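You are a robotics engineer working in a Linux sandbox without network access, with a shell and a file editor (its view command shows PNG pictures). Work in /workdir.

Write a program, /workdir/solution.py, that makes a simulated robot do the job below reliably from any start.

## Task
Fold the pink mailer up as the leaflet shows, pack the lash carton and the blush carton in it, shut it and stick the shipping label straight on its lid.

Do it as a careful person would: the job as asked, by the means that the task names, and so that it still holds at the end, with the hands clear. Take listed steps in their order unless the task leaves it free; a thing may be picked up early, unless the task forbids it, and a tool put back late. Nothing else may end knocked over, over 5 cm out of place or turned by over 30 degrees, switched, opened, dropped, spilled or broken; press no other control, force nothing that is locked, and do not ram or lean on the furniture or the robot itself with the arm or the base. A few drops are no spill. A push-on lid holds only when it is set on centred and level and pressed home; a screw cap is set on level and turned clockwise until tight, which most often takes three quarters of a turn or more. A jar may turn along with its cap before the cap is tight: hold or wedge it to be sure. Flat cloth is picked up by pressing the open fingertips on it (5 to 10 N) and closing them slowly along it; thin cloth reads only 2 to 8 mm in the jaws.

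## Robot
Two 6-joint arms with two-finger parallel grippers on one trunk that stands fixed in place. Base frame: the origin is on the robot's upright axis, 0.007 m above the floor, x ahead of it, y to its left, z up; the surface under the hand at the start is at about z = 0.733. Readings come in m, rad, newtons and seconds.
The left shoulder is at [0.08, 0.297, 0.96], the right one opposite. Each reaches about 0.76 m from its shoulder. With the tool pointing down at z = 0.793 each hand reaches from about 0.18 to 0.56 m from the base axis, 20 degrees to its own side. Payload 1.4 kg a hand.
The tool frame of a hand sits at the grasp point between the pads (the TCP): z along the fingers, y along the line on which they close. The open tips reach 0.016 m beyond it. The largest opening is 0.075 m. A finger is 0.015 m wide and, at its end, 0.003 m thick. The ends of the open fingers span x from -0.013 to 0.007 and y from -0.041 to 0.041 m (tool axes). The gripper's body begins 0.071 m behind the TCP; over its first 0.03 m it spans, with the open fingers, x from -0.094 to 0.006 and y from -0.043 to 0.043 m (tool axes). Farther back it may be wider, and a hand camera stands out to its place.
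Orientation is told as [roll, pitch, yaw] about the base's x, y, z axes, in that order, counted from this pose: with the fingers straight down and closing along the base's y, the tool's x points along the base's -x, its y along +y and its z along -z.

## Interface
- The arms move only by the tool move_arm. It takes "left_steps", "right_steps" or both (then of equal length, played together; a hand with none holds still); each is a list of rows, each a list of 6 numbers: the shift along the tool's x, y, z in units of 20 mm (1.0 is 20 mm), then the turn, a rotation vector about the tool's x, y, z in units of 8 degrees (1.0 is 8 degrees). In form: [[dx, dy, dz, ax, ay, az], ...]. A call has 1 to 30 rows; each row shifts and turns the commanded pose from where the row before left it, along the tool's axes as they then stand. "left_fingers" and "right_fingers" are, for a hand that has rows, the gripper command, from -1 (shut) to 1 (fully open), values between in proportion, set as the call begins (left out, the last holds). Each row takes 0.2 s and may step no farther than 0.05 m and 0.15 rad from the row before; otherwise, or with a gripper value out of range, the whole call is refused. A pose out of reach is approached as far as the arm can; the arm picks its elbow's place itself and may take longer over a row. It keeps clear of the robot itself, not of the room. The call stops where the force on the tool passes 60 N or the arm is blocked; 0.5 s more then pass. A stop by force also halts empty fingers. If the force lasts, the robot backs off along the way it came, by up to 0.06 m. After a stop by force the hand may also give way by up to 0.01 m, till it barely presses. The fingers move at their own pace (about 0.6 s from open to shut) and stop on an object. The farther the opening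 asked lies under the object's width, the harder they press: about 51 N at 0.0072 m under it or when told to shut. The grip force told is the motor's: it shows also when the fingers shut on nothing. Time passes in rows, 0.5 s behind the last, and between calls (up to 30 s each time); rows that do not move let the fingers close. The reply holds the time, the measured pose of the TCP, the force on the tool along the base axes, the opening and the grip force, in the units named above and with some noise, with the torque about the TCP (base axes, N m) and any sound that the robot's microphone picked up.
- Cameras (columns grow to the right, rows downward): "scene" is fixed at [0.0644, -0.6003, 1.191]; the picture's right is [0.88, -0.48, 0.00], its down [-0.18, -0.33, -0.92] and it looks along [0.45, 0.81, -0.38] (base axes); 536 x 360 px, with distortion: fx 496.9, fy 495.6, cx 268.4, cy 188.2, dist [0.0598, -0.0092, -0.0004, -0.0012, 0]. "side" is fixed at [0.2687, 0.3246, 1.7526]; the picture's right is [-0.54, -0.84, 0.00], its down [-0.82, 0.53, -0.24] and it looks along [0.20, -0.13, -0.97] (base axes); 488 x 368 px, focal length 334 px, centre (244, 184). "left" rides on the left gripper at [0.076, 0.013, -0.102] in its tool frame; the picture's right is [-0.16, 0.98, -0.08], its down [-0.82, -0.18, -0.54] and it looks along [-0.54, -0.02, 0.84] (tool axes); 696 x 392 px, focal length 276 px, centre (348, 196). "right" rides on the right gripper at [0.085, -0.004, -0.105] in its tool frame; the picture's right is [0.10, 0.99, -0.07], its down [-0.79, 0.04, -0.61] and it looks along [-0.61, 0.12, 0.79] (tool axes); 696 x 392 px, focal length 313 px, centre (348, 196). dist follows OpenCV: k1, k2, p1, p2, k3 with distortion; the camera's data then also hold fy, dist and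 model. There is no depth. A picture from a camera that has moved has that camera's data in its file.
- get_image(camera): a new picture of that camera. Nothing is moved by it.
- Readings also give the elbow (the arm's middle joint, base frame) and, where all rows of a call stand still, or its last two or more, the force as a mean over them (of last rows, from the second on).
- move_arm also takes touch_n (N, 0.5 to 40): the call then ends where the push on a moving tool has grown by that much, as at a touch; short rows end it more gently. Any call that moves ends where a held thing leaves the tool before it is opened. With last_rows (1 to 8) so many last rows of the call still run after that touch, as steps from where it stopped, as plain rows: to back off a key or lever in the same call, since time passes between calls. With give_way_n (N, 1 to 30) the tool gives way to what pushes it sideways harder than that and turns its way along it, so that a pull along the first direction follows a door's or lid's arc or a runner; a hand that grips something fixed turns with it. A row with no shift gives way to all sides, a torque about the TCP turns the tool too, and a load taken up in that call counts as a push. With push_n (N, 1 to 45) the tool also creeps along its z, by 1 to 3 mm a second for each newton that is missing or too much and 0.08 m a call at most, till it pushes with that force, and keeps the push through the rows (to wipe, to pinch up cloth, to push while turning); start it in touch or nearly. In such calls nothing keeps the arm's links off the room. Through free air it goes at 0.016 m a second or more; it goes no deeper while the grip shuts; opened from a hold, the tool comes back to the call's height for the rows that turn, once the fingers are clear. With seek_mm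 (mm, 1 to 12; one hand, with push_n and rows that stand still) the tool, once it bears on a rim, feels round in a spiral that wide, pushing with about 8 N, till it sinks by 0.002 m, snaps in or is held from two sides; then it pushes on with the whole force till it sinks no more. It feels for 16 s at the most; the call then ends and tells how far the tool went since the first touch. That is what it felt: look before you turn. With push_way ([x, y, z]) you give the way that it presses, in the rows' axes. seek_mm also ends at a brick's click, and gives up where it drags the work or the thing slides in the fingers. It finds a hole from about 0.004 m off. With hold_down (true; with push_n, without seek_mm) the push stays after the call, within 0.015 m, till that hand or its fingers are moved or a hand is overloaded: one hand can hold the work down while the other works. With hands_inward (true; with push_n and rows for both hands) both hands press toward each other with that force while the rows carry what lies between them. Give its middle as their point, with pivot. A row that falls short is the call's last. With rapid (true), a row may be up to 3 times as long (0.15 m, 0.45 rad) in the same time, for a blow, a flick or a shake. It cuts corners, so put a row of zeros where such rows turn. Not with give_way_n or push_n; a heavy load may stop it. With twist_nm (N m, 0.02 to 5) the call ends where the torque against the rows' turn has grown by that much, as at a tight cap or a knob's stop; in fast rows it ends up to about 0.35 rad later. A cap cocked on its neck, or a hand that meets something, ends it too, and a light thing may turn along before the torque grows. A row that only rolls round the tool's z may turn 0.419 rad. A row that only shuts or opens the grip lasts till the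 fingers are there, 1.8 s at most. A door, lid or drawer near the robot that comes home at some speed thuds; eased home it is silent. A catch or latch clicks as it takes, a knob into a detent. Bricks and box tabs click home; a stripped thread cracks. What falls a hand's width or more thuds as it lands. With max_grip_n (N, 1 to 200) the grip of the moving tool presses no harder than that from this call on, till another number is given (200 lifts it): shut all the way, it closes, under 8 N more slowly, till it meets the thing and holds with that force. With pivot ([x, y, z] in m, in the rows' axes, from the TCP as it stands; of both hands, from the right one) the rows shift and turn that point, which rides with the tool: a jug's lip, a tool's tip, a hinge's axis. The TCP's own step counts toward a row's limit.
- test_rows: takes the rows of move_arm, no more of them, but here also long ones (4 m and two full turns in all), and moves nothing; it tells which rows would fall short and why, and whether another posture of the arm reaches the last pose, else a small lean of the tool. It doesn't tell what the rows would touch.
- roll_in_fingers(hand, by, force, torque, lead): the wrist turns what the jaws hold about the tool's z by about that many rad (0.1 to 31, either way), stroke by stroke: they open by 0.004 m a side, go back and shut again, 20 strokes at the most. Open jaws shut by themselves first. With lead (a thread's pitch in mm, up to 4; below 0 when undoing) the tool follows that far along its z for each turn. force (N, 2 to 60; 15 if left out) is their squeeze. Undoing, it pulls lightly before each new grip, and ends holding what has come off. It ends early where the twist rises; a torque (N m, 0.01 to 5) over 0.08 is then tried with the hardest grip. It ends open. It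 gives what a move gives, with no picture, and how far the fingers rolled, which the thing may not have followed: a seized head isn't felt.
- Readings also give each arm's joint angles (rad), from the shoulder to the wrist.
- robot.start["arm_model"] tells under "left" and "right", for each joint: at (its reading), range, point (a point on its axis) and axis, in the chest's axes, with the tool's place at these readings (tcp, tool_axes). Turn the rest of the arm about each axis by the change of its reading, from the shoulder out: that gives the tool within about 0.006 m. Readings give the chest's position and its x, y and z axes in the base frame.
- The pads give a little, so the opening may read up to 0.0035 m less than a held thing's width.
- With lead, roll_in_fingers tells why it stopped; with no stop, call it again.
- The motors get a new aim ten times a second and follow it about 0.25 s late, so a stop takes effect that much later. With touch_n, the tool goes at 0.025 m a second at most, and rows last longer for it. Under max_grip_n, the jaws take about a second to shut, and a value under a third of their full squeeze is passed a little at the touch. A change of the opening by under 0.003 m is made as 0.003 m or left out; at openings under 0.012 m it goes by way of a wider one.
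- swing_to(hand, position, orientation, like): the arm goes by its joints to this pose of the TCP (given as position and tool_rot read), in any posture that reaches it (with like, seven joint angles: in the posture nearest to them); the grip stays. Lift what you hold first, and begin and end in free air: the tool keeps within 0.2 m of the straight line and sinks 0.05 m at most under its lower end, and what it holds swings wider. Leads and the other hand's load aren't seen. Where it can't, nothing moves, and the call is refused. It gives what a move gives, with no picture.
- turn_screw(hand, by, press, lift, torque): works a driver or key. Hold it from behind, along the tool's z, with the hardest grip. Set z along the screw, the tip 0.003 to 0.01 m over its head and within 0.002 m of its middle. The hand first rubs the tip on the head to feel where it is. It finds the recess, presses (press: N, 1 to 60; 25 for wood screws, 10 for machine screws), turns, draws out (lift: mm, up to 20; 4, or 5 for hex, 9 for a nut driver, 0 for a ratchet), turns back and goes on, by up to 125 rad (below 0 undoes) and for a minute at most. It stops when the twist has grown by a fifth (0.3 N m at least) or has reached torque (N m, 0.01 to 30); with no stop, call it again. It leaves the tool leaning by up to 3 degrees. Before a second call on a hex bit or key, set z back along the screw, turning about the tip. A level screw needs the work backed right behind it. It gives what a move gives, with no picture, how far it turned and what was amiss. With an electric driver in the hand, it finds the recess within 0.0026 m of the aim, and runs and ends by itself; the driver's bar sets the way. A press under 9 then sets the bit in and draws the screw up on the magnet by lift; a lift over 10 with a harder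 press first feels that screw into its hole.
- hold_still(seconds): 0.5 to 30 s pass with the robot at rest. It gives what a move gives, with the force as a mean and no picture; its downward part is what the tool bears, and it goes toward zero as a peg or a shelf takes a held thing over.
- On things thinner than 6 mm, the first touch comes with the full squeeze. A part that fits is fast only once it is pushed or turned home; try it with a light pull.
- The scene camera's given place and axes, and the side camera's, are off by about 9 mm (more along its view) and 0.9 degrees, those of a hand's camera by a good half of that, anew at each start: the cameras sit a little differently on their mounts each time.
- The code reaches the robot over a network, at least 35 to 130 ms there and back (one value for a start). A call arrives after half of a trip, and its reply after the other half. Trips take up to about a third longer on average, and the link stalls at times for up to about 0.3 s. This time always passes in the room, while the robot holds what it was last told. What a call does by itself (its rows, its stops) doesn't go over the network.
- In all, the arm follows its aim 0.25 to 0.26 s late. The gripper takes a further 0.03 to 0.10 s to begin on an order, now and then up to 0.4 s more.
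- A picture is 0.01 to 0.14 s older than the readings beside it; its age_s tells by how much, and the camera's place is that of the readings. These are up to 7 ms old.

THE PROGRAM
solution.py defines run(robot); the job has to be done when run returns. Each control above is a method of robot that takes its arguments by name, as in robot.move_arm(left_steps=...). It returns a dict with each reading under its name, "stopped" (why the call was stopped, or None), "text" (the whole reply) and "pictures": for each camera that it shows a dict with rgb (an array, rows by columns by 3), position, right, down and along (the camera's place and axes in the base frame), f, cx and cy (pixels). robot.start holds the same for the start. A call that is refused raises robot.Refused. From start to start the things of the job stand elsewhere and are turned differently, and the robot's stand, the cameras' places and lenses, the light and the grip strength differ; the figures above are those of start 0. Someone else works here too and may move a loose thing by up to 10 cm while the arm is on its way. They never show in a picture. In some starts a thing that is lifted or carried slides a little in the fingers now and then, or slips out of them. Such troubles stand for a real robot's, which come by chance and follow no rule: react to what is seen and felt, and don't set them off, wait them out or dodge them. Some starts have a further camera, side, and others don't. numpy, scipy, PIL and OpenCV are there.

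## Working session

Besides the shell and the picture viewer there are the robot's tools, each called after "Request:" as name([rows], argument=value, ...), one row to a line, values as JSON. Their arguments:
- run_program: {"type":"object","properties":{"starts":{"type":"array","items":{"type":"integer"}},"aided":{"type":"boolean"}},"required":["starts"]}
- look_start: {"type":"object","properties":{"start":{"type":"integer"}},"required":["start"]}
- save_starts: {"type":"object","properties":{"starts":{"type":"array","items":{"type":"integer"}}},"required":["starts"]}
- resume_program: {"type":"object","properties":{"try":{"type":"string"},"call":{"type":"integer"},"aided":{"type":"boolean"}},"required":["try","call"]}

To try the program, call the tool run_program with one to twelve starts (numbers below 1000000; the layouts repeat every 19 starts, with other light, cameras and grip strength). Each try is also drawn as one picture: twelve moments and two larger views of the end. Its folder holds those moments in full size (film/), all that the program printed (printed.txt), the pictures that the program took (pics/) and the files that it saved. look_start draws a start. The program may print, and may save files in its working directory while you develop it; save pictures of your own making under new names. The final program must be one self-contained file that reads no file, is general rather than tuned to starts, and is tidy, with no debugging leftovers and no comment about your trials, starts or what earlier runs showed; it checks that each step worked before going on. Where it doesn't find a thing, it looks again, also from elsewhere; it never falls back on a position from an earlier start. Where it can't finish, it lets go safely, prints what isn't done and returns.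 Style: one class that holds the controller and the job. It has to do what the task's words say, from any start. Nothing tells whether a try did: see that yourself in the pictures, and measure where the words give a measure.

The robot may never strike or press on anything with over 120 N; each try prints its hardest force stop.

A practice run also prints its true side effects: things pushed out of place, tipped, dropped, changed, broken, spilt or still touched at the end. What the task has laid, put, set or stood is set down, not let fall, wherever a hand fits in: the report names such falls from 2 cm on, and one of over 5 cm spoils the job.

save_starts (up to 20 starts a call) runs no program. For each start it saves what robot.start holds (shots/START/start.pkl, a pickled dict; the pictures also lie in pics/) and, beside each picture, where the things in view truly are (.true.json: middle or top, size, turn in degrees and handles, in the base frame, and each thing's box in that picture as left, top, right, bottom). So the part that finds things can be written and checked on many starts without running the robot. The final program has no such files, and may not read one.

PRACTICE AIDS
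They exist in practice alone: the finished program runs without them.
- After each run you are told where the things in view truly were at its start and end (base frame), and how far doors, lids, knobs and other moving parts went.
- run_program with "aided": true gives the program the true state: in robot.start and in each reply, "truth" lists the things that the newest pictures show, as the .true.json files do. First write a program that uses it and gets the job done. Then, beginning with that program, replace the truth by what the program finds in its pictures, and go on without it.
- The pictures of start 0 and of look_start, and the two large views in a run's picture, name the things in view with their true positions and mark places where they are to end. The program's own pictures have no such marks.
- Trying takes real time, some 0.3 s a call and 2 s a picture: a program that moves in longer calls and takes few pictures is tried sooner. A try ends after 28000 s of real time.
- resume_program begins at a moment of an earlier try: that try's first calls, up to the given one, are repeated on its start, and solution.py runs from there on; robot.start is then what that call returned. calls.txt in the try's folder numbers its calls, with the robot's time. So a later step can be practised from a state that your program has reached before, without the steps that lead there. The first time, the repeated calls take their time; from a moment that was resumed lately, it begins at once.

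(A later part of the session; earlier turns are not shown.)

Request:
resume_program(try="103_start308", call=111, aided=true)

```text
start 308: the program ran to its end; ended at 137 s after 10 calls; force stops 0; side effects: order box is still touched; picture: runs/108_start308/film.png
truly, at the start (base frame, m): pink mailer middle [0.383, 0.061, 0.742], turned -61.0 degrees; lash carton middle [0.612, 0.334, 0.749], turned -119.0 degrees; pink mailer inside top [0.386, 0.063, 0.744], turned -61.0 degrees; blush carton middle [0.444, 0.355, 0.75], turned -107.0 degrees; shipping label middle [0.52, -0.219, 0.816], turned -123.0 degrees; pink mailer left inner wall middle [0.286, 0.235, 0.742], turned to 0.0 degrees (shut 90.0, open 0.0); pink mailer front wall middle [0.306, 0.019, 0.742], turned to 0.0 degrees (shut 90.0, open 0.0); pink mailer left wall top middle [0.303, 0.205, 0.742], turned to 0.0 degrees (shut 90.0, open 0.0); pink mailer left outer wall middle [0.32, 0.175, 0.742], turned to -0.0 degrees (shut 90.0, open 0.0); pink mailer right front ear middle [0.365, -0.086, 0.742], turned to -0.0 degrees (shut 90.0, open 0.0); pink mailer left back ear middle [0.4, 0.208, 0.742], turned to 0.0 degrees (shut 90.0, open 0.0); pink mailer left front ear middle [0.249, 0.124, 0.742], turned to -0.0 degrees (shut 90.0, open 0.0); pink mailer right outer wall middle [0.446, -0.053, 0.742], turned to -0.0 degrees (shut 90.0, open 0.0); pink mailer left lid wing middle [0.482, 0.242, 0.742], turned to 0.0 degrees (shut 90.0, open 0.0); pink mailer right wall top middle [0.463, -0.083, 0.742], turned to 0.0 degrees (shut 90.0, open 0.0); pink mailer back wall middle [0.46, 0.104, 0.742], turned to -0.0 degrees (shut 90.0, open 0.0)
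truly, at the end (base frame, m): pink mailer middle [0.439, 0.129, 0.742], turned -83.0 degrees; lash carton middle [0.593, 0.487, 0.749], turned -161.0 degrees; pink mailer inside top [0.443, 0.129, 0.744], turned -83.0 degrees; blush carton middle [0.393, 0.471, 0.75], turned -152.0 degrees; shipping label middle [0.52, -0.219, 0.816], turned -123.0 degrees; pink mailer left front ear middle [0.339, 0.238, 0.743], turned to 0.4 degrees (shut 90.0, open 0.0); pink mailer back wall middle [0.525, 0.139, 0.754], turned to 21.5 degrees (shut 90.0, open 0.0); pink mailer left outer wall middle [0.424, 0.258, 0.743], turned to 0.1 degrees (shut 90.0, open 0.0); pink mailer left wall top middle [0.42, 0.293, 0.743], turned to 0.0 degrees (shut 90.0, open 0.0); pink mailer front wall middle [0.352, 0.119, 0.743], turned to 0.0 degrees (shut 90.0, open 0.0); pink mailer left inner wall middle [0.416, 0.327, 0.743], turned to 0.0 degrees (shut 90.0, open 0.0); pink mailer right back ear middle [0.537, 0.019, 0.754], turned to 0.0 degrees (shut 90.0, open 0.0); pink mailer right outer wall middle [0.454, 0.0, 0.743], turned to 0.0 degrees (shut 90.0, open 0.0); pink mailer left back ear middle [0.506, 0.256, 0.762], turned to 21.3 degrees (shut 90.0, open 0.0); pink mailer lid middle [0.604, 0.148, 0.786], turned to -0.1 degrees (shut 90.0, open 0.0); pink mailer right wall top middle [0.458, -0.035, 0.743], turned to -0.0 degrees (shut 90.0, open 0.0)
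truly, parts that move: pink mailer left inner wall turns from 90 (shut) to 0 (open) degrees: 0 at the start, 0 to 0 on the way, 0 at the end; pink mailer front wall turns from 90 (shut) to 0 (open) degrees: 0 at the start, 0 to 0.1 on the way, 0 at the end; pink mailer left wall top turns from 90 (shut) to 0 (open) degrees: 0 at the start, 0 to 0 on the way, 0 at the end; pink mailer left outer wall turns from 90 (shut) to 0 (open) degrees: -0 at the start, -0 to 0.1 on the way, 0.1 at the end; pink mailer right front ear turns from 90 (shut) to 0 (open) degrees: -0 at the start, -0 to 0.1 on the way, 0.1 at the end; pink mailer left back ear turns from 90 (shut) to 0 (open) degrees: 0 at the start, 0 to 42.7 on the way, 21.3 at the end; pink mailer left front ear turns from 90 (shut) to 0 (open) degrees: -0 at the start, -0 to 0.6 on the way, 0.4 at the end; pink mailer right outer wall turns from 90 (shut) to 0 (open) degrees: -0 at the start, -0 to 0.1 on the way, 0 at the end
```

Request:
resume_program(try="103_start321", call=126, aided=true)

```text
start 321: the program ran to its end; ended at 156 s after 10 calls; force stops 0; side effects: order box is still touched; picture: runs/109_start321/film.png
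truly, at the start (base frame, m): pink mailer middle [0.446, 0.031, 0.745], turned -128.0 degrees; lash carton middle [0.711, 0.212, 0.752], turned 154.0 degrees; pink mailer inside top [0.449, 0.029, 0.746], turned -128.0 degrees; blush carton middle [0.557, 0.375, 0.752], turned -151.0 degrees; shipping label middle [0.576, -0.304, 0.818], turned -112.0 degrees; pink mailer right inner wall middle [0.323, -0.126, 0.745], turned to 0.0 degrees (shut 90.0, open 0.0); pink mailer right wall top middle [0.344, -0.099, 0.745], turned to 0.0 degrees (shut 90.0, open 0.0); pink mailer right outer wall middle [0.366, -0.071, 0.745], turned to -0.0 degrees (shut 90.0, open 0.0); pink mailer right front ear middle [0.304, -0.01, 0.745], turned to -0.0 degrees (shut 90.0, open 0.0); pink mailer right back ear middle [0.44, -0.117, 0.745], turned to 0.0 degrees (shut 90.0, open 0.0); pink mailer left front ear middle [0.451, 0.179, 0.745], turned to -0.0 degrees (shut 90.0, open 0.0); pink mailer front wall middle [0.377, 0.085, 0.745], turned to 0.0 degrees (shut 90.0, open 0.0); pink mailer right lid wing middle [0.516, -0.163, 0.745], turned to 0.0 degrees (shut 90.0, open 0.0); pink mailer back wall middle [0.515, -0.023, 0.745], turned to -0.0 degrees (shut 90.0, open 0.0); pink mailer left outer wall middle [0.526, 0.134, 0.745], turned to -0.0 degrees (shut 90.0, open 0.0); pink mailer left wall top middle [0.547, 0.161, 0.745], turned to 0.0 degrees (shut 90.0, open 0.0)
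truly, at the end (base frame, m): pink mailer middle [0.468, 0.087, 0.745], turned -87.0 degrees; lash carton middle [0.564, 0.499, 0.752], turned -159.0 degrees; pink mailer inside top [0.472, 0.087, 0.746], turned -87.0 degrees; blush carton middle [0.557, 0.375, 0.752], turned -151.0 degrees; shipping label middle [0.576, -0.304, 0.818], turned -112.0 degrees; pink mailer left front ear middle [0.376, 0.203, 0.745], turned to 0.0 degrees (shut 90.0, open 0.0); pink mailer back wall middle [0.554, 0.091, 0.756], turned to 20.6 degrees (shut 90.0, open 0.0); pink mailer left outer wall middle [0.462, 0.217, 0.745], turned to 0.0 degrees (shut 90.0, open 0.0); pink mailer left wall top middle [0.461, 0.252, 0.745], turned to 0.1 degrees (shut 90.0, open 0.0); pink mailer front wall middle [0.381, 0.083, 0.745], turned to 0.0 degrees (shut 90.0, open 0.0); pink mailer right outer wall middle [0.475, -0.043, 0.745], turned to 0.1 degrees (shut 90.0, open 0.0); pink mailer left inner wall middle [0.459, 0.286, 0.745], turned to 0.0 degrees (shut 90.0, open 0.0); pink mailer right back ear middle [0.559, -0.029, 0.755], turned to 0.0 degrees (shut 90.0, open 0.0); pink mailer left back ear middle [0.544, 0.209, 0.764], turned to 20.8 degrees (shut 90.0, open 0.0); pink mailer lid middle [0.635, 0.095, 0.786], turned to -0.2 degrees (shut 90.0, open 0.0); pink mailer right wall top middle [0.476, -0.078, 0.745], turned to 0.0 degrees (shut 90.0, open 0.0)
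truly, parts that move: pink mailer right inner wall turns from 90 (shut) to 0 (open) degrees: 0 at the start, 0 to 0 on the way, 0 at the end; pink mailer right wall top turns from 90 (shut) to 0 (open) degrees: 0 at the start, 0 to 0 on the way, 0 at the end; pink mailer right outer wall turns from 90 (shut) to 0 (open) degrees: -0 at the start, -0 to 0.2 on the way, 0.1 at the end; pink mailer right front ear turns from 90 (shut) to 0 (open) degrees: -0 at the start, -0 to 0.2 on the way, 0.2 at the end; pink mailer right back ear turns from 90 (shut) to 0 (open) degrees: 0 at the start, 0 to 0 on the way, 0 at the end; pink mailer left front ear turns from 90 (shut) to 0 (open) degrees: -0 at the start, -0 to 1.4 on the way, 0 at the end; pink mailer front wall turns from 90 (shut) to 0 (open) degrees: 0 at the start, 0 to 0.2 on the way, 0 at the end; pink mailer right lid wing turns from 90 (shut) to 0 (open) degrees: 0 at the start, 0 to 0 on the way, 0 at the end
```

```bash
cd /workdir && cat runs/108*/out.txt runs/109*/out.txt; cat > t89.py <<'E'
import glob,cv2,numpy as np
rows=[]
for run in ('108_start308','109_start321'):
    fs=sorted(glob.glob(f'runs/{run}/pics/*_left.png'))[-5:]
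    rows.append(np.hstack([cv2.resize(cv2.imread(f)[130:300,240:440],None,fx=2,fy=2) for f in fs[:3]]))
cv2.imwrite('v/a.png',np.vstack(rows))
E
python3 t89.py
```

```text
resumed /workdir/runs/103_start308/state_111_mid.pkl
[113 131.8] step 2 [-155.3 -82  0.3] l[0 0 0] F[-0 1 9] w0.0 box[ 1 -1 0] 0 bw=22 lbe=21
[115 132.9] step 4 [-147.6 -81.9  0.7] l[-1 0 1] F[-8 -0 8] w0.0 box[-0 1 0] 1 bw=22 lbe=21
[117 133.8] step 5 [-147.1 -81.8  0.7] l[0 0 1] F[-5 -0 4] w0.0 box[-0 1 0] 1 bw=22 lbe=21
[119 134.9] step 7 [-139.4 -87  1.2] l[ 7 -5 -3] F[-5 0 -0] w0.0 box[3 5 0] 5 bw=22 lbe=21
[121 136.4] step 11 [-101.7 -75.3  28.3] l[29 7 -9] F[-0 -1 1] w0.0 box[3 6 0] 6 bw=22 lbe=21
resumed /workdir/runs/103_start321/state_126_mid.pkl
[128 151.0] step 2 [-156.2 -79.7  -1.1] l[-1 2 -1] F[-0 1 7] w0.0 box[2 0 0] 0 bw=21 lbe=21
[130 152.2] step 4 [-144.7 -78.5  -0.3] l[2 3 0] F[-6 4 1] w0.0 box[3 1 0] 1 bw=21 lbe=21
[132 153.1] step 5 [-145 -78.6  -0.3] l[2 3 0] F[-4 1 -1] w0.0 box[3 1 0] 1 bw=21 lbe=21
[134 154.3] step 7 [-140.7 -81.6  1.2] l[ 6 0 -3] F[-5 1 -3] w0.0 box[5 2 0] 2 bw=21 lbe=21
[136 155.8] step 11 [-97.3 -71.7 29.5] l[34 10 -8] F[-1 -2 1] w0.0 box[5 2 0] 3 bw=21 lbe=21
```

View /workdir/v/a.png

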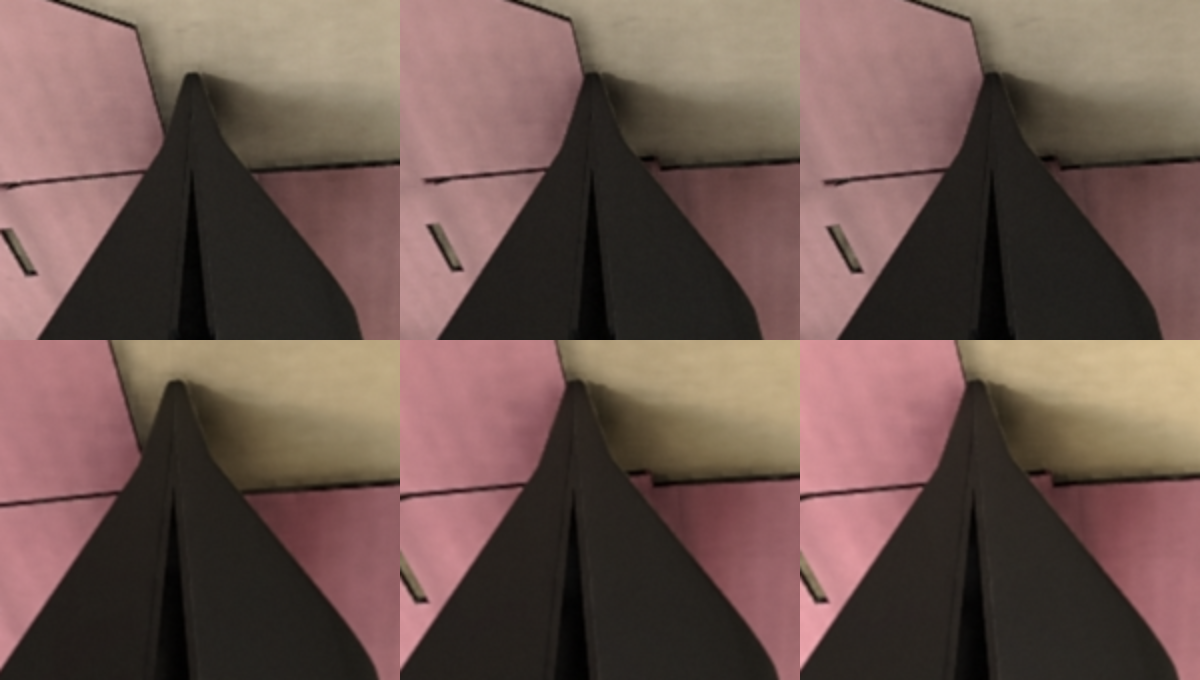

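```bash
cd /workdir && grep -h '^ ! ' runs/10[0-3]*/out.txt runs/09*/out.txt | sed -E 's/^ ! [0-9]+ [0-9.]+ //; s/[0-9]+(\.[0-9]+)?/N/g' | cut -c1-230 | sort | uniq -c | sort -rn | head -40; sed -n '/^def in_view/,/^def /p;/^def project/,/^def /p' src/a_head.py; sed -n '1,60p' src/a_head.py | grep -v '^ ' | cut -c1-170
```

```text
def project(view, points, eye=None):
    """Pixels (column, row) and depths of points in a view."""
    local = carry(invert(view["eye"] if eye is None else eye), points)
    depth = np.maximum(local[..., 2], 1)
    u, v = local[..., 0] / depth, local[..., 1] / depth
    if view.get("dist") is not None:
        k1, k2, p1, p2, k3 = view["dist"]
        r = np.minimum(u * u + v * v, 1)
        gain = 1 + r * (k1 + r * (k2 + r * k3))
        u, v = u * gain + 2 * p1 * u * v + p2 * (r + 2 * u * u), v * gain + p1 * (r + 2 * v * v) + 2 * p2 * u * v
    pixels = np.stack([view["f"] * u + view["cx"] - 0.5, view.get("fy", view["f"]) * v + view["cy"] - 0.5], -1)
    return pixels, local[..., 2]


def in_view(view, pixels, depth, border=3):
def in_view(view, pixels, depth, border=3):
    rows, cols = view["rgb"].shape[:2]
    return (depth > 15) & (pixels >= border).all(-1) & (pixels < [cols - 1 - border, rows - 1 - border]).all(-1)


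def sample(image, pixels):
"""Folds a roll-end mailer with two arms, packs two cartons in it, shuts it and labels it.

Lengths are in mm, forces in N and angles in rad unless a name or comment says degrees.
A pose is a 4x4 matrix. The mailer's frame lies on the table under the middle of its floor,
with x toward a side wall, y toward the lid and z up.
"""
import re
from contextlib import suppress
from functools import cache, partial
from itertools import product

import cv2
import numpy as np
from scipy import ndimage
from scipy.optimize import least_squares, minimize
from scipy.spatial.transform import Rotation

DEG = np.pi / 180
SIDE = {"left": 1, "right": -1}
OTHER = {"left": "right", "right": "left"}

# The arm: each joint's axis, the link behind it, its range, its motor's stiffness in N mm / rad,
# and how far it gives, unseen by the motor, for each rad that the motor gives.
AXES = (2, 1, 1, 1, 0, 2)
LINKS = np.array([[20, 0, 0], [0, 0, 264], [245, 0, 60], [0, 0, -74], [0, 0, 0], [-44, 0, -166.3]])
LOW = np.array([-2.58, -1.536, -1.536, -3.107, -1.536, -2.059])
HIGH = np.array([2.58, 2.059, 1.483, -0.035, 1.536, 2.059])
STIFFNESS = np.array([80, 80, 80, 10, 10, 10]) * 1e3
GIVE = np.array([0.24, 0.11, 0.04, 0.12, 0.08, 0.1])
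DOWN = np.diag([-1.0, 1.0, -1.0])
TIP = np.array([0.0, 0.0, 16.0])
BASE = np.eye(4)
SLACK = np.zeros((2, 3))
HOLD = 12.5
MOST_LEAD = 162

# The arm's shape as rows of balls: the frame that carries a row, its first and last ball (x, y, z, radius), its count.
SHAPE = [(frame, np.linspace(first, last, count)) for frame, first, last, count in (

# Poses of the left hand for calibrating on the blank: x, y, height over the table, roll, pitch, yaw.
SURVEY = ((280, 170, 200, 0, 6, -20), (330, 200, 130, -30, 0, -10), (400, 230, 140, 0, -20, -80),

# Poses for looking round the table, given in the same way.
ROUNDS = ((400, 380, 200, 0, -25, 0), (270, 400, 195, 0, 8, 20), (420, 200, 200, 0, -30, -20),

# The label, how high it lies on its feeder, and the cartons' usual sizes.
LABEL = np.array([(30, -42.5, 0), (30, 42.5, 0), (-30, 42.5, 0), (-30, -42.5, 0)])
FEEDER_HEIGHT = 75
FEEDER_TOP = ((-35, 5), (35, 5), (35, 65), (-35, 65))
CARTONS = {"lash": np.array([96, 45]), "blush": np.array([52, 52])}
CARTON_HEIGHT = 17.5
```

```bash
cd /workdir && H=xx W=220 ./x.sh 103_start305 139 160; H=xx W=220 ./x.sh 103_start317 140 170
```

```text
139 V l[1 3 -3] w0.0 box[6 -0 0] 0 bw=22 lbe=21 lfe=41
141 before l[-1 -4 -2] w29.9 box[6 -0 0] 0 bw=22 lbe=21 lfe=15
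142 in l[0 -1 1] w29.9 box[6 -0 0] 0 bw=22 lbe=21 lfe=16
143 under l[-2 -1 -2] w30.3 box[6 -0 0] 0 bw=22 lbe=21 lfe=36
144 grip l[1 0 3] w2.0 box[6 -0 0] 1 bw=22 lbe=21 lfe=40
145 50 l[0 0 -4] w2.0 box[6 -0 0] 1 bw=22 fw=53 lbe=21 lfe=41
146 over l[-1 -1 -4] w2.0 box[7 -3 0] -1 bw=21 fw=52 lbe=21 lfe=40
 ! 147 190.3 ['stopped in row 4 (right hand): the force on the tool passed its limit at 60 N (the readings are from after the stop); the commanded pose is now the measured one']
TROUBLE raise_front_wall:1302 <raise_walls:1762 a move fell short (stopped in row 4 (right hand): the force on the tool passed its limit at 60 N (the readings are from after the stop); the commanded
140 swung l[2 -6 -7] w8.4 r[0 -4 -7] w2.3 box[2 -23 42] 4 tilt40 bw=30 fw=93 lbe=23 llw=7
141 swung l[2 -6 -6] w8.4 r[0 -8 -6] w2.3 box[2 -33 50] 4 tilt48 bw=36 fw=104 lbe=23 llw=7
142 lid l[1 -7 -6] w2.0 r[0 -8 -6] w2.3 box[3 -33 50] 4 tilt49 bw=36 fw=105 lbe=23 llw=7
143 bend (126, -4, 10, 6) l[-3 -2 -9] w2.3 r[9 5 -7] w2.6 box[2 -14 24] 7 tilt19 fw=40 lbe=5 lfe=18 llw=5 low=-5 l=4
144 bend (140, -14, 11, 7) l[0 0 -4] w2.3 r[11 8 2] w2.6 box[3 5 9] 8 tilt7 fw=50 lfe=18 llw=4 l=-4
145 bend (142, -42, 4, 18) l[1 -2 3] w2.3 r[6 8 4] w2.3 box[5 8 0] 5 bw=139 fw=58 lbe=-4 lfe=18 llw=7 l=-39
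146 bend (148, -50, 2, 28) l[1 -1 6] w2.3 r[5 8 4] w2.3 box[5 8 0] 5 bw=140 fw=59 lbe=-5 lfe=18 llw=7 l=-42
 ! 147 193.5 ['stopped (left hand): the arm was blocked; the commanded pose is now the measured one']
147 held l[3 18 27] w2.0 r[7 12 8] w2.3 box[8 13 2] 5 tilt1 bw=128 fw=57 lfe=18 llw=6 l=-25
148 held l[3 18 26] w2.0 r[7 12 7] w2.3 box[8 13 2] 5 tilt1 bw=128 fw=57 lfe=18 llw=6 l=-25
149 held l[3 18 26] w2.0 r[7 11 7] w2.3 box[8 12 2] 5 tilt1 bw=128 fw=57 lfe=18 llw=6 l=-25
150 held l[3 18 26] w2.0 r[7 11 7] w2.3 box[8 12 2] 5 tilt1 bw=128 fw=57 lfe=18 llw=6 l=-25
151 held l[3 17 26] w2.0 r[6 11 7] w2.3 box[8 12 2] 5 tilt1 bw=128 fw=57 lfe=18 llw=6 l=-25
152 held l[3 17 26] w2.0 r[6 11 7] w2.3 box[8 12 2] 5 tilt1 bw=128 fw=57 lfe=18 llw=6 l=-25
153 held l[3 17 26] w2.0 r[6 11 7] w2.3 box[8 12 2] 5 tilt1 bw=128 fw=57 lfe=18 llw=6 l=-25
 ! 154 241.1 ['left hand out of reach, approached as far as the arm can: row 6 (row 6: joint 6 at its end (1 is at the shoulder); short by 0.013 m and 0.052 rad)']
TROUBLE bend:1343 <raise_back_wall:1354 <raise_walls:1766 a move fell short (out of reach)
```

```bash
cd /workdir && ./b.sh 99; python3 t86.py 103_start305 145 149 right; python3 t86.py 103_start305 145 149 left; python3 t86.py 103_start306 133 136 right; grep -ah '^ *! ' runs/10[0-3]*/out.txt runs/09*/out.txt | sed -E 's/^ *! [0-9]+ [0-9.]+ //; s/[0-9]+(\.[0-9]+)?/N/g' | cut -c1-200 | sort | uniq -c | sort -rn | head -30; python3 - <<'E'
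import pickle
L=pickle.load(open('/workdir/runs/103_start305/log.pkl','rb'))
for name,k,r,st in L:
    if r.get('n')==147: print(k,r['text'])
E
```

```text
145 185.9 10 None 42.4 F [-1.7 -0.5 28.5] q [ 41.  59. -22. -55.  21.  59.] aim [ 40.  70. -18. -46.  16.  59.] lead [ -74.  -90. -107.] load [  0.   0. -25.]
146 188.7 11 None 0.0 F [ 1.5  2.1 -1. ] q [  56.   17.   47. -106.   -8.   46.] aim [  56.   18.   46. -106.   -8.   46.] lead [ 2. -1. -1.] load [0. 0. 0.]
147 190.3 4 None 0.0 F [-1.1 -0.2  1.6] q [  58.   33.   43. -121.  -13.   48.] aim [  57.   36.   40. -122.  -12.   49.] lead [11.  5. -8.] load [0. 0. 0.]
148 191.8 3 None 0.1 F [-1.2 -2.3  4.1] q [  58.   32.   43. -123.  -15.   49.] aim [  58.   33.   43. -121.  -13.   48.] lead [-8. -1. -9.] load [0. 0. 0.]
149 192.8 2 None 0.1 F [ 2.2  2.6 -2. ] q [  59.   22.   50. -118.  -15.   47.] aim [  60.   22.   51. -118.  -14.   47.] lead [-4. -0.  0.] load [0. 0. 0.]
145 185.9 10 None 55.3 F [-2.7 -3.   2.8] q [  6.  48.  11. -40. -42.  22.] aim [  6.  49.  10. -40. -40.  21.] lead [  1.   5. -10.] load [ 0.  0. -3.]
146 188.7 0 None 54.7 F [-3.3 -0.3  2.9] q [  6.  48.  11. -40. -42.  21.] aim [  6.  49.  10. -40. -40.  21.] lead [  2.   4. -10.] load [ 0.  0. -3.]
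147 190.3 0 None 54.8 F [0.6 1.2 0.7] q [  6.  48.  11. -39. -43.  21.] aim [  6.  49.  10. -40. -40.  21.] lead [  1.   5. -12.] load [ 0.  0. -3.]
148 191.8 0 None 54.8 F [0.4 0.4 1.2] q [  6.  47.  11. -40. -43.  21.] aim [  6.  49.  10. -40. -40.  21.] lead [  1.   5. -12.] load [ 0.  0. -3.]
149 192.8 0 None 54.8 F [-0.3  0.   1.1] q [  6.  47.  11. -40. -43.  21.] aim [  6.  49.  10. -40. -40.  21.] lead [  1.   6. -12.] load [ 0.  0. -3.]
133 169.1 10 None 38.2 F [-0.5 -0.7 25.6] q [ 42.  60. -20. -60.  21.  56.] aim [ 42.  70. -15. -50.  17.  56.] lead [ -81.  -92. -102.] load [  0.   0. -25.]
134 171.9 11 None 0.1 F [ 0.9  0.4 -2.1] q [  57.   19.   49. -112.   -8.   44.] aim [  58.   19.   50. -112.   -9.   44.] lead [-1. -1. -0.] load [0. 0. 0.]
135 173.3 4 None 0.0 F [-1.  -1.8  2.2] q [  59.   37.   43. -127.  -13.   46.] aim [  59.   37.   42. -127.  -13.   46.] lead [ 1.  1. -2.] load [0. 0. 0.]
136 174.5 2 200 57.2 F [0.4 0.3 1.7] q [  59.   37.   42. -127.  -14.   45.] aim [  59.   37.   42. -127.  -13.   46.] lead [-1. -1. -4.] load [0. 0. 0.]
    158 ['stops so far: N']
     51 ['heard: click, click']
     29 ['stopped in row N (left hand): the held thing left the tool; the commanded pose is now the measured one']
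     10 ["left hand out of reach, approached as far as the arm can: row N (row N: the arm would meet the robot's body; short by N m and N rad)"]
      8 ['stopped in row N (right hand): the held thing left the tool; the commanded pose is now the measured one']
      2 ['the left forearm leant on something, up to N N']
      2 ['stopped in row N (left hand): the force on the tool passed its limit at N N (the readings are from after the stop); the commanded pose is now the measured one']
      2 ['stopped in row N (left hand): the arm was blocked; the commanded pose is now the measured one']
      2 ['heard: crack']
      2 ["stopped in row N (right hand): the arm was blocked (arm near the robot's body); the commanded pose is now the measured one"]
      1 ['the right forearm leant on something, up to N N', 'stops so far: N']
      1 ['stops so far: N', 'stopped in row N (left hand): the arm was blocked; the commanded pose is now the measured one']
      1 ['stopped in row N (right hand): the force on the tool passed its limit at N N (the readings are from after the stop); the commanded pose is now the measured one']
      1 ['stopped (left hand): the arm was blocked; the commanded pose is now the measured one']
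      1 ['right hand out of reach, approached as far as the arm can: row N (row N: the arm would meet the other arm; short by N m and N rad)']
      1 ['right hand out of reach, approached as far as the arm can: row N (row N: joint N at its end (N is at the shoulder); short by N m and N rad)']
      1 ['left hand out of reach, approached as far as the arm can: row N (row N: joint N at its end (N is at the shoulder); short by N m and N rad)']
      1 ['heard: crack, crack', 'stopped in row N (left hand): the held thing left the tool; the commanded pose is now the measured one']
      1 ['heard: crack', 'stopped in row N (left hand): the held thing left the tool; the commanded pose is now the measured one']
      1 ["right hand out of reach, approached as far as the arm can: row N (row N: the arm would meet the robot's body; short by N m and N rad)"]
{'right_steps': [[-0.0014997821637251717, 0.49493625246224154, 0.6027867382696457, 0.6645291307248412, -0.01675454394306444, -0.3658062844607597], [-0.012088700674136987, 0.03840982608071499, 0.9333105495030083, -0.003468700785044268, 0.0005506940683692398, 0.0018568999693989157], [-0.013003192520768892, 0.03662488453057335, 0.9289956677938136, -0.003102624193536599, 0.0004061499003435448, 0.001736867266119607], [-0.014046140078136204, 0.03484570761885948, 0.925160961029448, -0.0027695405309559953, 0.0002761740412943576, 0.0016298249575979478]]} time: 190.3
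left_position: [0.3658, 0.2056, 0.7986]
left_tool_rot: [-0.606, 0.559, 0.412]
left_wrist_force: [0.6, 1.2, 0.7]
left_torque: [0.08, -0.17, 0.08]
left_gripper_width: 0.002
left_finger_force: 54.8
left_joint angles: [-0.098, 0.829, 0.0, 1.761, 0.881, 0.829, 0.361]
left_elbow: [0.274, 0.321, 1.138]
right_position: [0.3426, 0.0226, 0.7776]
right_tool_rot: [-0.749, -0.367, 1.908]
right_wrist_force: [-1.1, -0.2, 1.6]
right_torque: [-0.04, 0.1, 0.0]
right_gripper_width: 0.034
right_finger_force: 0.0
right_joint angles: [1.012, 0.572, 0.0, 2.325, -0.55, 1.794, -0.841]
right_elbow: [0.146, -0.1621, 1.1819]
right joints allow a turn about the tool's z of: [2.967, -1.222]
chest position: [-0.0, 0.0, 0.9601]
chest axes: [[1.0, 0.0, 0.0001], [0.0, 1.0, 0.0], [-0.0001, 0.0, 1.0]]
stops so far: 1, the hardest at 60 N
stopped in row 4 (right hand): the force on the tool passed its limit at 60 N (the readings are from after the stop); the commanded pose is now the measured one
```

```bash
cd /workdir && python3 t86.py 103_start308 143 156 right | cut -c1-150; python3 t86.py 103_start308 143 150 left| cut -c1-150; for r in 317:146 306:146 ; do python3 t86.py 103_start${r%:*} 146 147 left; done; grep -a "bend (148" runs/103*/out.txt | cut -c1-90
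```

```text
143 176.2 2 200 37.5 F [ 1.   2.2 21.9] q [ 44.  69. -39. -56.  19.  57.] aim [ 44.  78. -33. -42.  16.  56.] lead [ -91. -102. -114.] load [  0.   0.
144 178.0 5 None 37.1 F [ 1.3  1.3 20.7] q [ 44.  69. -39. -56.  19.  57.] aim [ 44.  78. -33. -42.  16.  56.] lead [ -91. -102. -114.] load [  0.   0
145 179.2 0 None 37.5 F [ 1.   1.6 20.7] q [ 44.  69. -39. -56.  19.  57.] aim [ 44.  69. -39. -56.  19.  57.] lead [-0.  0.  0.] load [0. 0. 0.]
146 180.3 0 None 36.7 F [ 1.4  1.2 21.3] q [ 44.  69. -39. -56.  19.  57.] aim [ 44.  69. -39. -56.  19.  57.] lead [-0.  0.  0.] load [0. 0. 0.]
147 181.3 0 None 36.9 F [ 1.4  1.5 20.9] q [ 44.  69. -39. -56.  19.  57.] aim [ 44.  69. -39. -56.  19.  57.] lead [-0.  0.  0.] load [0. 0. 0.]
148 183.7 0 None 36.9 F [ 0.8  1.3 21.4] q [ 44.  69. -39. -56.  19.  57.] aim [ 44.  69. -39. -56.  19.  57.] lead [-0.  0.  0.] load [0. 0. 0.]
149 185.1 3 None 0.1 F [ 1.1  0.3 21.1] q [ 44.  69. -39. -57.  18.  57.] aim [ 44.  69. -39. -56.  19.  57.] lead [-7. -2. -4.] load [0. 0. 0.]
150 186.1 2 None 0.0 F [ 3.2  3.7 15.1] q [ 43.  66. -36. -47.  19.  58.] aim [ 42.  60. -30. -55.  20.  59.] lead [16. 14. 32.] load [0. 0. 0.]
151 187.7 5 None 0.0 F [ 2.3  1.7 -1.5] q [ 43.  83. -72.  -7.  17.  57.] aim [ 43.  53. -40. -38.  20.  59.] lead [ 49.  51. 129.] load [0. 0. 0.]
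152 190.5 11 None 0.1 F [-4.5 -1.2 -0.6] q [ 27.  32. -10. -38.  11.  -1.] aim [ 26.  33. -11. -37.  12.  -1.] lead [ 0. -4. -3.] load [0. 0. 0.]
153 191.7 1 None 43.6 F [ 0.1 -0.2 -1.2] q [ 27.  32. -11. -37.  11.  -1.] aim [ 26.  33. -11. -37.  12.  -1.] lead [ 1. -3. -4.] load [0. 0. 0.]
154 192.5 0 None 43.9 F [-1.6  0.6 -0.4] q [ 27.  32. -11. -37.  11.  -1.] aim [ 26.  33. -11. -37.  12.  -1.] lead [ 1. -3. -4.] load [0. 0. 0.]
155 193.3 0 None 43.2 F [2.  2.8 1.5] q [ 26.  33. -10. -38.  12.  -1.] aim [ 26.  33. -11. -37.  12.  -1.] lead [-1. -0. -2.] load [0. 0. 0.]
143 176.2 2 200 43.9 F [ 0.  -0.9  1.2] q [  12.   28.   73. -140.  -43.   26.] aim [  12.   28.   73. -140.  -43.   26.] lead [ 1.  2. -1.] load [0. 
144 178.0 5 None 0.1 F [ 1.5 -1.3 -3.8] q [  20.   13.   70. -115.  -47.   17.] aim [  23.    8.   68. -107.  -49.   13.] lead [ 1. 12. 15.] load [0. 
145 179.2 3 None 0.1 F [-0.6 -0.4  0.4] q [  20.   13.   70. -115.  -47.   17.] aim [  20.   13.   70. -115.  -47.   17.] lead [-1. -1. -2.] load [0. 
146 180.3 2 None 0.1 F [ 3.2 -1.  -3.9] q [  23.    9.   68. -106.  -49.   13.] aim [ 28.   4.  67. -95. -51.   7.] lead [-13.  14.  13.] load [0. 0. 
147 181.3 3 None 0.0 F [ 0.2 -0.4 -0.7] q [  23.    9.   68. -106.  -49.   13.] aim [ 23.  -6.  66. -89. -49.  13.] lead [-9. -3. 45.] load [0. 0. 0.]
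148 183.7 9 None 0.1 F [ 0.6 -0.6 -0.4] q [ 11.  25.  -0. -33. -22. -40.] aim [ 10.  26.  -1. -33. -22. -40.] lead [ 0. -0. -3.] load [0. 0. 0.]
149 185.1 0 None 0.0 F [-1.2 -0.2 -0.3] q [ 11.  25.  -0. -33. -22. -40.] aim [ 10.  26.  -1. -33. -22. -40.] lead [ 0. -0. -3.] load [0. 0. 0.]
150 186.1 0 None 0.1 F [-2.  -0.1 -1.2] q [ 11.  25.  -0. -33. -22. -40.] aim [ 10.  26.  -1. -33. -22. -40.] lead [ 0. -0. -3.] load [0. 0. 0.]
146 192.7 2 None 54.5 F [ 0.4  2.5 30.1] q [ 14.  23.  35. -62. -61. -89.] aim [ 14.  31.  40. -53. -32. -85.] lead [-111.   43.  -84.] load [ -2.   -0.1 -28. ]
147 193.5 0 None 54.1 F [ 1.  -0.1  4.6] q [ 15.  22.  35. -66. -65. -91.] aim [ 14.  31.  40. -53. -32. -85.] lead [-129.   44. -101.] load [ -2.   -0.1 -28. ]
146 194.1 2 200 57.1 F [0.9 0.6 0.9] q [  3.  12.  16. -43. -59. -67.] aim [  2.  12.  16. -42. -59. -68.] lead [-2. -1.  1.] load [-1.3 -0.   0. ]
147 196.2 7 None 56.9 F [9.1 8.  4.2] q [   1.   10.   67. -125.  -60.  -65.] aim [  -1.   12.   71. -108.  -62.  -62.] lead [-87. -16. -43.] load [-10.   -0.4  -6. ]
runs/103_start305/out.txt:[177 241.6] bend (148, -50, 2, 28) l[ 2 -23 -9] F[ 3 1 23] w2.0 
runs/103_start306/out.txt:[150 200.2] bend (148, -50, 2, 28) l[ 0 -3 -4] F[ 3 -1 25] w2.2 
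runs/103_start310/out.txt:[169 232.3] bend (148, -50, 2, 28) l[ 5 -7 0] F[ 1 -0 25] w2.2 r
runs/103_start313/out.txt:[196 236.8] bend (148, -50, 2, 28) l[ 2 -19 -9] F[ 4 -2 27] w2.0
runs/103_start315/out.txt:[124 168.7] bend (148, -50, 2, 28) l[-2 -4 -2] F[ 2 -1 25] w2.3 
runs/103_start316/out.txt:[146 185.2] bend (148, -50, 2, 28) l[ 4 -11 -4] F[ 1 0 26] w2.2 
runs/103_start317/out.txt:[146 192.7] bend (148, -50, 2, 28) l[ 1 -1 6] F[-2 1 30] w2.3 r[
runs/103_start317/out.txt:[181 286.9] bend (148, -50, 2, 28) l[ 7 -7 4] F[ 0 -2 30] w2.3 r
runs/103_start318/out.txt:[105 138.7] bend (148, -50, 2, 28) l[ 1 -25 -22] F[ 4 3 22] w2.1
runs/103_start319/out.txt:[169 208.1] bend (148, -50, 2, 28) l[ 3 -13 -7] F[ 4 3 26] w2.2 
runs/103_start320/out.txt:[118 154.3] bend (148, -50, 2, 28) l[-1 -2 -1] F[-1 2 25] w2.3 r
```

```bash
cd /workdir && cat > p1.py <<'E'
from ed import sub
sub('b_core','''            why = self.reading["stopped"] or ("out of reach" if "out of reach" in self.reading["text"] else None)
            if why:
                self.aim.update({hand: self.read_tool(hand) for hand in stops})
                self.adrift |= set(stops)
                slip = re.search(r"row (\\d+).*left the tool", why)
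                if slip:
                    index = served[first + int(slip[1]) - 1]
                    return self.send({hand: aims[index:] for hand, aims in stops.items()}, options)
                for hand in stops:
                    self.goal[hand], self.trim[hand], self.load[hand] = (self.tip(hand), SLACK), np.zeros(6), SLACK
                raise RuntimeError(f"a move fell short ({why})")
''','''            slip = re.search(r"row (\\d+).*left the tool", self.reading["stopped"] or "")
            if slip:
                index = served[first + int(slip[1]) - 1]
                return self.send({hand: aims[index:] for hand, aims in stops.items()}, options)
            self.check_call()

    def wait(self, seconds):
        self.note(self.robot.hold_still(seconds=seconds))
        self.check_call()

    def check_call(self):
        """Raises an error if the last call was stopped or fell short; the hands' goals are then where they are."""
        hands = [hand for hand in SIDE if self.reading["stopped"] or hand + " hand out of reach" in self.reading["text"]]
        for hand in hands:
            self.aim[hand], self.adrift = self.read_tool(hand), set(SIDE)
            self.goal[hand], self.trim[hand], self.load[hand] = (self.tip(hand), SLACK), np.zeros(6), SLACK
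        require(not hands, self.reading["stopped"] or "a place was out of reach")
''')
sub('b_core','''    def note(self, reply):
        self.reading = reply
        self.heard += [line for line in reply["text"].splitlines() if "click" in line or "thud" in line]
''','''    def note(self, reply):
        """Takes in a call's reply; a stop has set both arms' commands to where they stood."""
        self.reading = reply
        self.heard += [line for line in reply["text"].splitlines() if "click" in line or "thud" in line]
        if reply["stopped"]:
            self.aim, self.adrift = {hand: self.read_tool(hand) for hand in SIDE}, set(SIDE)
''')
sub('e_fold','self.note(self.robot.hold_still(seconds=7))','self.wait(7)')
sub('f_lid','self.note(self.robot.hold_still(seconds=7))','self.wait(7)')
sub('e_fold','''    def on_floor(self, z, press=0):
        return self.near("right", (0, 26, z), slant(32, 2), slant(90, -192), (0, 0, -press))

    def hold_floor(self):
        """Presses the mailer's floor on the table with the right hand's shut fingers."""
        self.move(fingers={"right": 0}, speed=200, right=[self.on_floor(z) for z in (60, 10, 4)] + [self.on_floor(4, 25)]); status(self, "hold", "right")
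''','''    def on_floor(self, y, z, press=0):
        return self.near("right", (0, y, z), slant(32, 2), slant(90, -192), (0, 0, -press))

    def hold_floor(self, y):
        """Presses the mailer's floor on the table with the right hand's shut fingers."""
        self.move(fingers={"right": 0}, speed=200, right=[self.on_floor(y, z) for z in (60, 10, 4)] + [self.on_floor(y, 4, 25)]); status(self, "hold", "right")
''')
sub('e_fold','''        self.hold_floor()
        ear = self.take_ear("back", -0.2)''','''        self.hold_floor(30)
        ear = self.take_ear("back", -0.2)''')
sub('e_fold','right=[self.on_floor(4), self.on_floor(60)]','right=[self.on_floor(30, 4), self.on_floor(30, 60)]')
sub('e_fold','left=[ear(30)], right=[self.on_floor(60)]','left=[ear(30)], right=[self.on_floor(-36, 60)]')
sub('e_fold','''        self.hold_floor()
        self.trim["left"] = trim''','''        self.hold_floor(-36)
        self.trim["left"] = trim''')
sub('e_fold','''            self.hold_floor()
''','''            self.hold_floor(-36)
''')
sub('e_fold','self.move(fingers={"right": 34}, speed=200, right=self.rise','self.move(fingers={"right": 31}, speed=200, right=self.rise')
sub('e_fold','self.move(speed=100, right=[self.on_front_wall("right", 50, back=55), self.on_front_wall("right", 50)])','self.move(speed=60, right=[self.on_front_wall("right", 50, back=55), self.on_front_wall("right", 50)])')
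sub('c_track','''        self.move(fingers=dict.fromkeys(hands, 0), speed=220,''','''        self.trim.update({hand: np.zeros(6) for hand in hands})
        self.move(fingers=dict.fromkeys(hands, 0), speed=220,''')
sub('c_see','''        self.move(fingers=dict.fromkeys(points, 75), speed=220, **{hand: [point] for hand, point in points.items()})
''','''        self.travel(75, points)
''')
sub('c_track','''        self.trim.update({hand: np.zeros(6) for hand in hands})
        self.move(fingers=dict.fromkeys(hands, 0), speed=220, **{hand: [self.stand_by(hand)] for hand in hands})
        for hand in self.adrift & set(hands):
            self.anchor(hand)
''','''        self.travel(0, {hand: self.stand_by(hand) for hand in hands})
''')
sub('b_core','''    def anchor(self, hand):''','''    def travel(self, width, points):
        """Takes empty hands to path points in free air, where they drop their corrections and get back in step."""
        self.trim.update({hand: np.zeros(6) for hand in points})
        self.move(fingers=dict.fromkeys(points, width), speed=220, **{hand: [point] for hand, point in points.items()})
        for hand in self.adrift & set(points):
            self.anchor(hand)

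    def anchor(self, hand):''')
sub('f_pack','self.move(speed=40, left=[self.on_carton(frame, grasp, 6)])','self.move(speed=40, left=[self.on_carton(frame, grasp, 11)])')
sub('f_pack','for up in (78, 6)]','for up in (78, 11)]')
E
python3 p1.py; grep -n "hold_still\|settle(" src/*.py | cut -c1-140; grep -n "fingers\|max_grip" rep.py | cut -c1-260; cat > t90.py <<'E'
from lib import *
import glob
from t74 import job
for run in sorted(glob.glob('runs/103_*')):
    j=job(run[5:],40); L=pickle.load(open(f'{run}/log.pkl','rb'))
    v=[r['pictures']['left'] for name,k,r,st in L if name=='get_image' and k['camera']=='left'][0]; v['rgb']=cv2.imdecode(v['rgb'],1)
    j.box=j.places['left']; out=[]
    for pl,al in (((-14,-26,122),(0,0,-1)),((-24,-40,122),(0,0,-1)),((-34,-46,130),(0,0,-1))):
        p=j.near("left", pl, al, (-1, -1, 0))
        eye=p[0]@pose(-TIP)@j.mount['left']
        px,d=project(v,carry(j.box,np.array([(-88,-45,20),(88,-45,20),(-88,45,20),(88,45,20.)])),eye)
        out.append(f'{px.round().astype(int).tolist()} e{j.ease("left",p):.0f}'.replace(', ',','))
    print(run[-3:],v['rgb'].shape[:2],round(v['f']),*out)
E
./b.sh 99; python3 t90.py
```

```text
src/b_core.py:139:        self.note(self.robot.hold_still(seconds=seconds))
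src/b_core.py:175:    def settle(self, *hands, within=1.0):
src/d_plan.py:102:        self.settle(*SIDE, within=2); status(self, "over", *SIDE)
src/e_fold.py:130:        self.settle("left", within=3); status(self, "drawn", "left")
src/f_lid.py:58:        self.settle(other); status(self, "behind", other)
src/f_lid.py:59:        self.move(fingers={hand: 66}, **{hand: [point("tuck", 75, lid, tuck, 25, 66, 0, 20), on_tuck(lid, tuck, 20, 0, gap=1
src/f_pack.py:27:        self.settle("left", within=2); status(self, f"over {grasp}", "left")
src/f_pack.py:64:        self.settle("left", within=2)
src/g_label.py:25:        self.settle("right"); status(self, f"before {dip} {rake} {merit((lid, dip, rake)):.0f}", "right")
src/g_label.py:27:        self.settle("right", within=2)
src/g_label.py:38:        self.settle("right"); status(self, "above", "right")
src/g_label.py:46:            self.settle("right")
136:    def move_arm(s,max_grip_n=None,**k):
139:            if h+'_fingers' in k: s.grip[h]=(k[h+'_fingers']+1)*37.5
140:            if max_grip_n: i=8*(h=='right')+6; s.m.actuator_forcerange[i:i+2,0]=-min(25,max_grip_n); s.m.dof_damping[s.m.jnt_dofadr[s.m.actuator_trnid[i:i+2,0]]]=min(300,20*max_grip_n)
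305 (392, 696) 290 [[419,27],[274,180],[493,117],[343,230]] e21 [[420,54],[280,194],[491,137],[346,241]] e25 [[414,69],[281,198],[481,145],[344,243]] e25
306 (392, 696) 288 [[407,-10],[271,171],[492,82],[346,216]] e25 [[411,21],[278,185],[492,104],[350,227]] e25 [[405,38],[280,189],[482,114],[349,229]] e25
308 (392, 696) 277 [[379,-8],[257,179],[469,79],[336,219]] e25 [[385,22],[266,192],[470,100],[341,229]] e25 [[381,39],[269,197],[461,111],[340,232]] e25
310 (392, 696) 325 [[433,-13],[277,185],[530,87],[361,237]] e24 [[437,20],[285,201],[530,112],[366,250]] e25 [[430,38],[287,206],[518,123],[364,253]] e25
313 (392, 696) 262 [[397,17],[274,179],[471,97],[343,218]] e24 [[400,44],[281,191],[471,116],[347,228]] e25 [[395,58],[282,195],[462,125],[345,230]] e25
315 (392, 696) 268 [[382,20],[245,169],[451,111],[314,217]] e22 [[384,48],[252,183],[450,130],[317,227]] e25 [[378,62],[254,187],[441,137],[316,229]] e25
316 (392, 696) 277 [[414,8],[284,195],[505,94],[361,236]] e25 [[419,38],[292,209],[506,116],[366,247]] e25 [[413,56],[294,213],[496,126],[365,250]] e25
317 (392, 696) 295 [[395,-20],[252,169],[486,81],[333,218]] e25 [[400,13],[261,184],[485,104],[338,230]] e25 [[394,31],[263,189],[475,114],[337,233]] e25
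318 (392, 696) 283 [[367,-15],[237,171],[454,79],[317,213]] e25 [[373,17],[246,185],[454,100],[322,223]] e25 [[368,34],[248,189],[445,110],[321,225]] e25
319 (392, 696) 328 [[416,-56],[268,164],[520,46],[356,210]] e25 [[422,-20],[278,180],[520,72],[362,223]] e25 [[416,0],[280,185],[508,84],[360,225]] e25
320 (392, 696) 264 [[377,-14],[263,164],[460,70],[336,201]] e22 [[382,15],[272,177],[461,90],[341,211]] e25 [[378,32],[274,181],[453,100],[340,213]] e25
321 (392, 696) 286 [[378,-49],[243,168],[477,56],[330,212]] e22 [[385,-12],[253,183],[477,80],[335,223]] e25 [[379,9],[256,188],[467,92],[334,226]] e25
```

```bash
cd /workdir && sed -n '/def look_round/,$p' src/c_see.py; sed -n 130,160p rep.py | cut -c1-260
```

```text
    def look_round(self, views):
        """Adds to the hands' views until the table, both cartons and the label are found; aligns the fixed cameras."""
        for hand in SIDE:
            self.learn_colours(views[hand])
        for index, place in enumerate(ROUNDS):
            for view in self.look_from(**{hand: self.hover(hand, *place, self.middle) for hand in SIDE}):
                views[view["name"]].append(view)
            for camera in set(self.fixed_eye) - set(self.colours):
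                self.align_camera(self.look(camera))
            label = self.spot_label(views["right"][-1])
            self.label = self.label if label is None else label
            if index and all([self.sight_carton(name, views["left"]) for name in CARTONS]) and self.label is not None:
                return self.find_table(views["left"] + views["right"])
        raise RuntimeError("the label or a carton was not found")

    def find_carton(self, name):
        """Looks at a carton from close above, searching for it if it isn't where it was last seen."""
        for place in (None, None, *ROUNDS):
            if place and not self.sight_carton(name, self.look_from(left=self.hover("left", *place, self.middle))):
                continue
            for distance in (95, 150, 95):
                before = self.cartons[name][0]
                views = self.look_from(left=self.pointing("left", before[:3, 3], distance))
                found = self.measure_carton(views[0], name, before)
                if found:
                    self.cartons[name] = found
                    if np.linalg.norm((found[0] - before)[:2, 3]) < 40:
                        return found
                elif not self.sight_carton(name, views) and distance > 100:
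                    break
        raise RuntimeError(f"the {name} carton was not found")

    def find_label(self):
        """Looks at the label from close above, searching for it if it isn't where it was last seen."""
        for place in (None, None, *ROUNDS):
            if place:
                label = self.spot_label(*self.look_from(right=self.hover("right", *place, self.middle)))
                if label is None:
                    continue
                self.label = label
            label = self.spot_label(*self.look_from(right=self.pointing("right", self.label[:3, 3], 80)))
            if label is not None:
                before, self.label = self.label, label
                if np.linalg.norm((label - before)[:2, 3]) < 30:
                    return
        raise RuntimeError("the label was not found on its feeder")

            q=d.qpos[s.qa[h]:][:8].copy(); q[:6]+=(d.ctrl[8*i:8*i+6]-q[:6])*S.GIVE/(1+S.GIVE); F=S.arm_frames(h,q[:6]); r[h+'_position']=F[6][:3,3]/1e3; r[h+'_tool_rot']=S.Rotation.from_matrix(F[6][:3,:3]@S.DOWN).as_euler('xyz')
            J=np.c_[S.joint_torques(F,F[6][:3,3],np.eye(3))/1e3,[f[:3,a] for f,a in zip(F,S.AXES)]]; w=-np.linalg.lstsq(J,d.actuator_force[8*i:8*i+6],rcond=1e-2)[0]
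            r[h+'_wrist_force']=w[:3]; r[h+'_torque']=w[3:]; r[h+'_gripper_width']=max(0,q[6]+q[7]); r[h+'_finger_force']=-d.actuator_force[8*i+6]
        def thing(n,F,p=(0,0,0)): return dict(name=n,centre=S.carry(F,p)/1e3,yaw=S.yaw_of(F)/D,tilt=round(np.arccos(min(1,F[2,2]))/D),size=s.T[n]['size'])
        r['truth']=[thing('pink mailer',s.frame('floor'),(0,0,1.35))]+[thing(n,s.frame(n)) for n in('lash carton','blush carton','label feeder')]+[s.T['shipping label']]+[dict(name=S.TRUE_NAME[k],now=a/D) for k,a in zip(s.names,d.qpos[s.q])]
        return r
    def move_arm(s,max_grip_n=None,**k):
        hs=[h for h in S.SIDE if h+'_steps' in k]
        for h in hs:
            if h+'_fingers' in k: s.grip[h]=(k[h+'_fingers']+1)*37.5
            if max_grip_n: i=8*(h=='right')+6; s.m.actuator_forcerange[i:i+2,0]=-min(25,max_grip_n); s.m.dof_damping[s.m.jnt_dofadr[s.m.actuator_trnid[i:i+2,0]]]=min(300,20*max_grip_n)
        for rows in zip(*[k[h+'_steps'] for h in hs]):
            for h,row in zip(hs,rows): s.aim[h]=s.aim[h]@S.nudge(np.array(row)*([20]*3+[8*D]*3))
            to={h:S.arm_joints(h,s.aim[h])[0] for h in hs}
            for h in hs:
                if S.body_gap(S.arm_frames(h,to[h]))<0: s.touch[h+' GUARD']=99
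            for h in hs:
                t=s.T['shipping label']; g=S.block_gap(S.arm_balls(S.arm_frames(h,s.d.qpos[s.qa[h]:][:6])),S.level_pose(*np.array(t['centre'])*1e3,t['yaw']*D)@S.pose((0,28,-37)),(61,71,38))
                if h=='right': B=S.arm_balls(S.arm_frames(h,s.d.qpos[s.qa[h]:][:6])); F=s.frame('floor'); B[:,:3]=S.carry(S.invert(S.level_pose(*F[:2,3],s.z*1e3,S.yaw_of(F))),B[:,:3]); S.LOWB+=list(B[B[:,2]-B[:,3]<90])
                if g<15: s.touch['FEED']=max(s.touch.get('FEED',0),15-g)
            g=S.ball_gap(*[S.arm_balls(S.arm_frames(h,to.get(h,s.cmd[h]))) for h in S.SIDE])
            if g<12: s.touch['GHOST']=max(s.touch.get('GHOST',0),12-g)
            s.play(.2,to)
        s.play(.5); return s.reply(s.sound())
    def sound(s):
        a=dict(zip(s.names,s.d.qpos[s.q]/D)); now={h for h in S.SIDE if a[h+' top']>79 and a[h+' top']+a[h+' inner']>176}; new=now-getattr(s,'home',now); s.home=now
        return 'heard: click, click' if new else ''
    def hold_still(s,seconds): s.play(seconds); return s.reply()
    def get_image(s,camera): return dict(text="",truth=s.reply()["truth"],pictures={camera:s.start['pictures'][camera]})
    def snap(s,which='bl',zoom=1,at=(0,20,60),tag=''):
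        P=[(S.carry(s.frame(int(s.m.geom(n).bodyid[0])),V),colour(n)) for n,V in s.verts if 'upper' not in n]; F=s.frame('floor')
```

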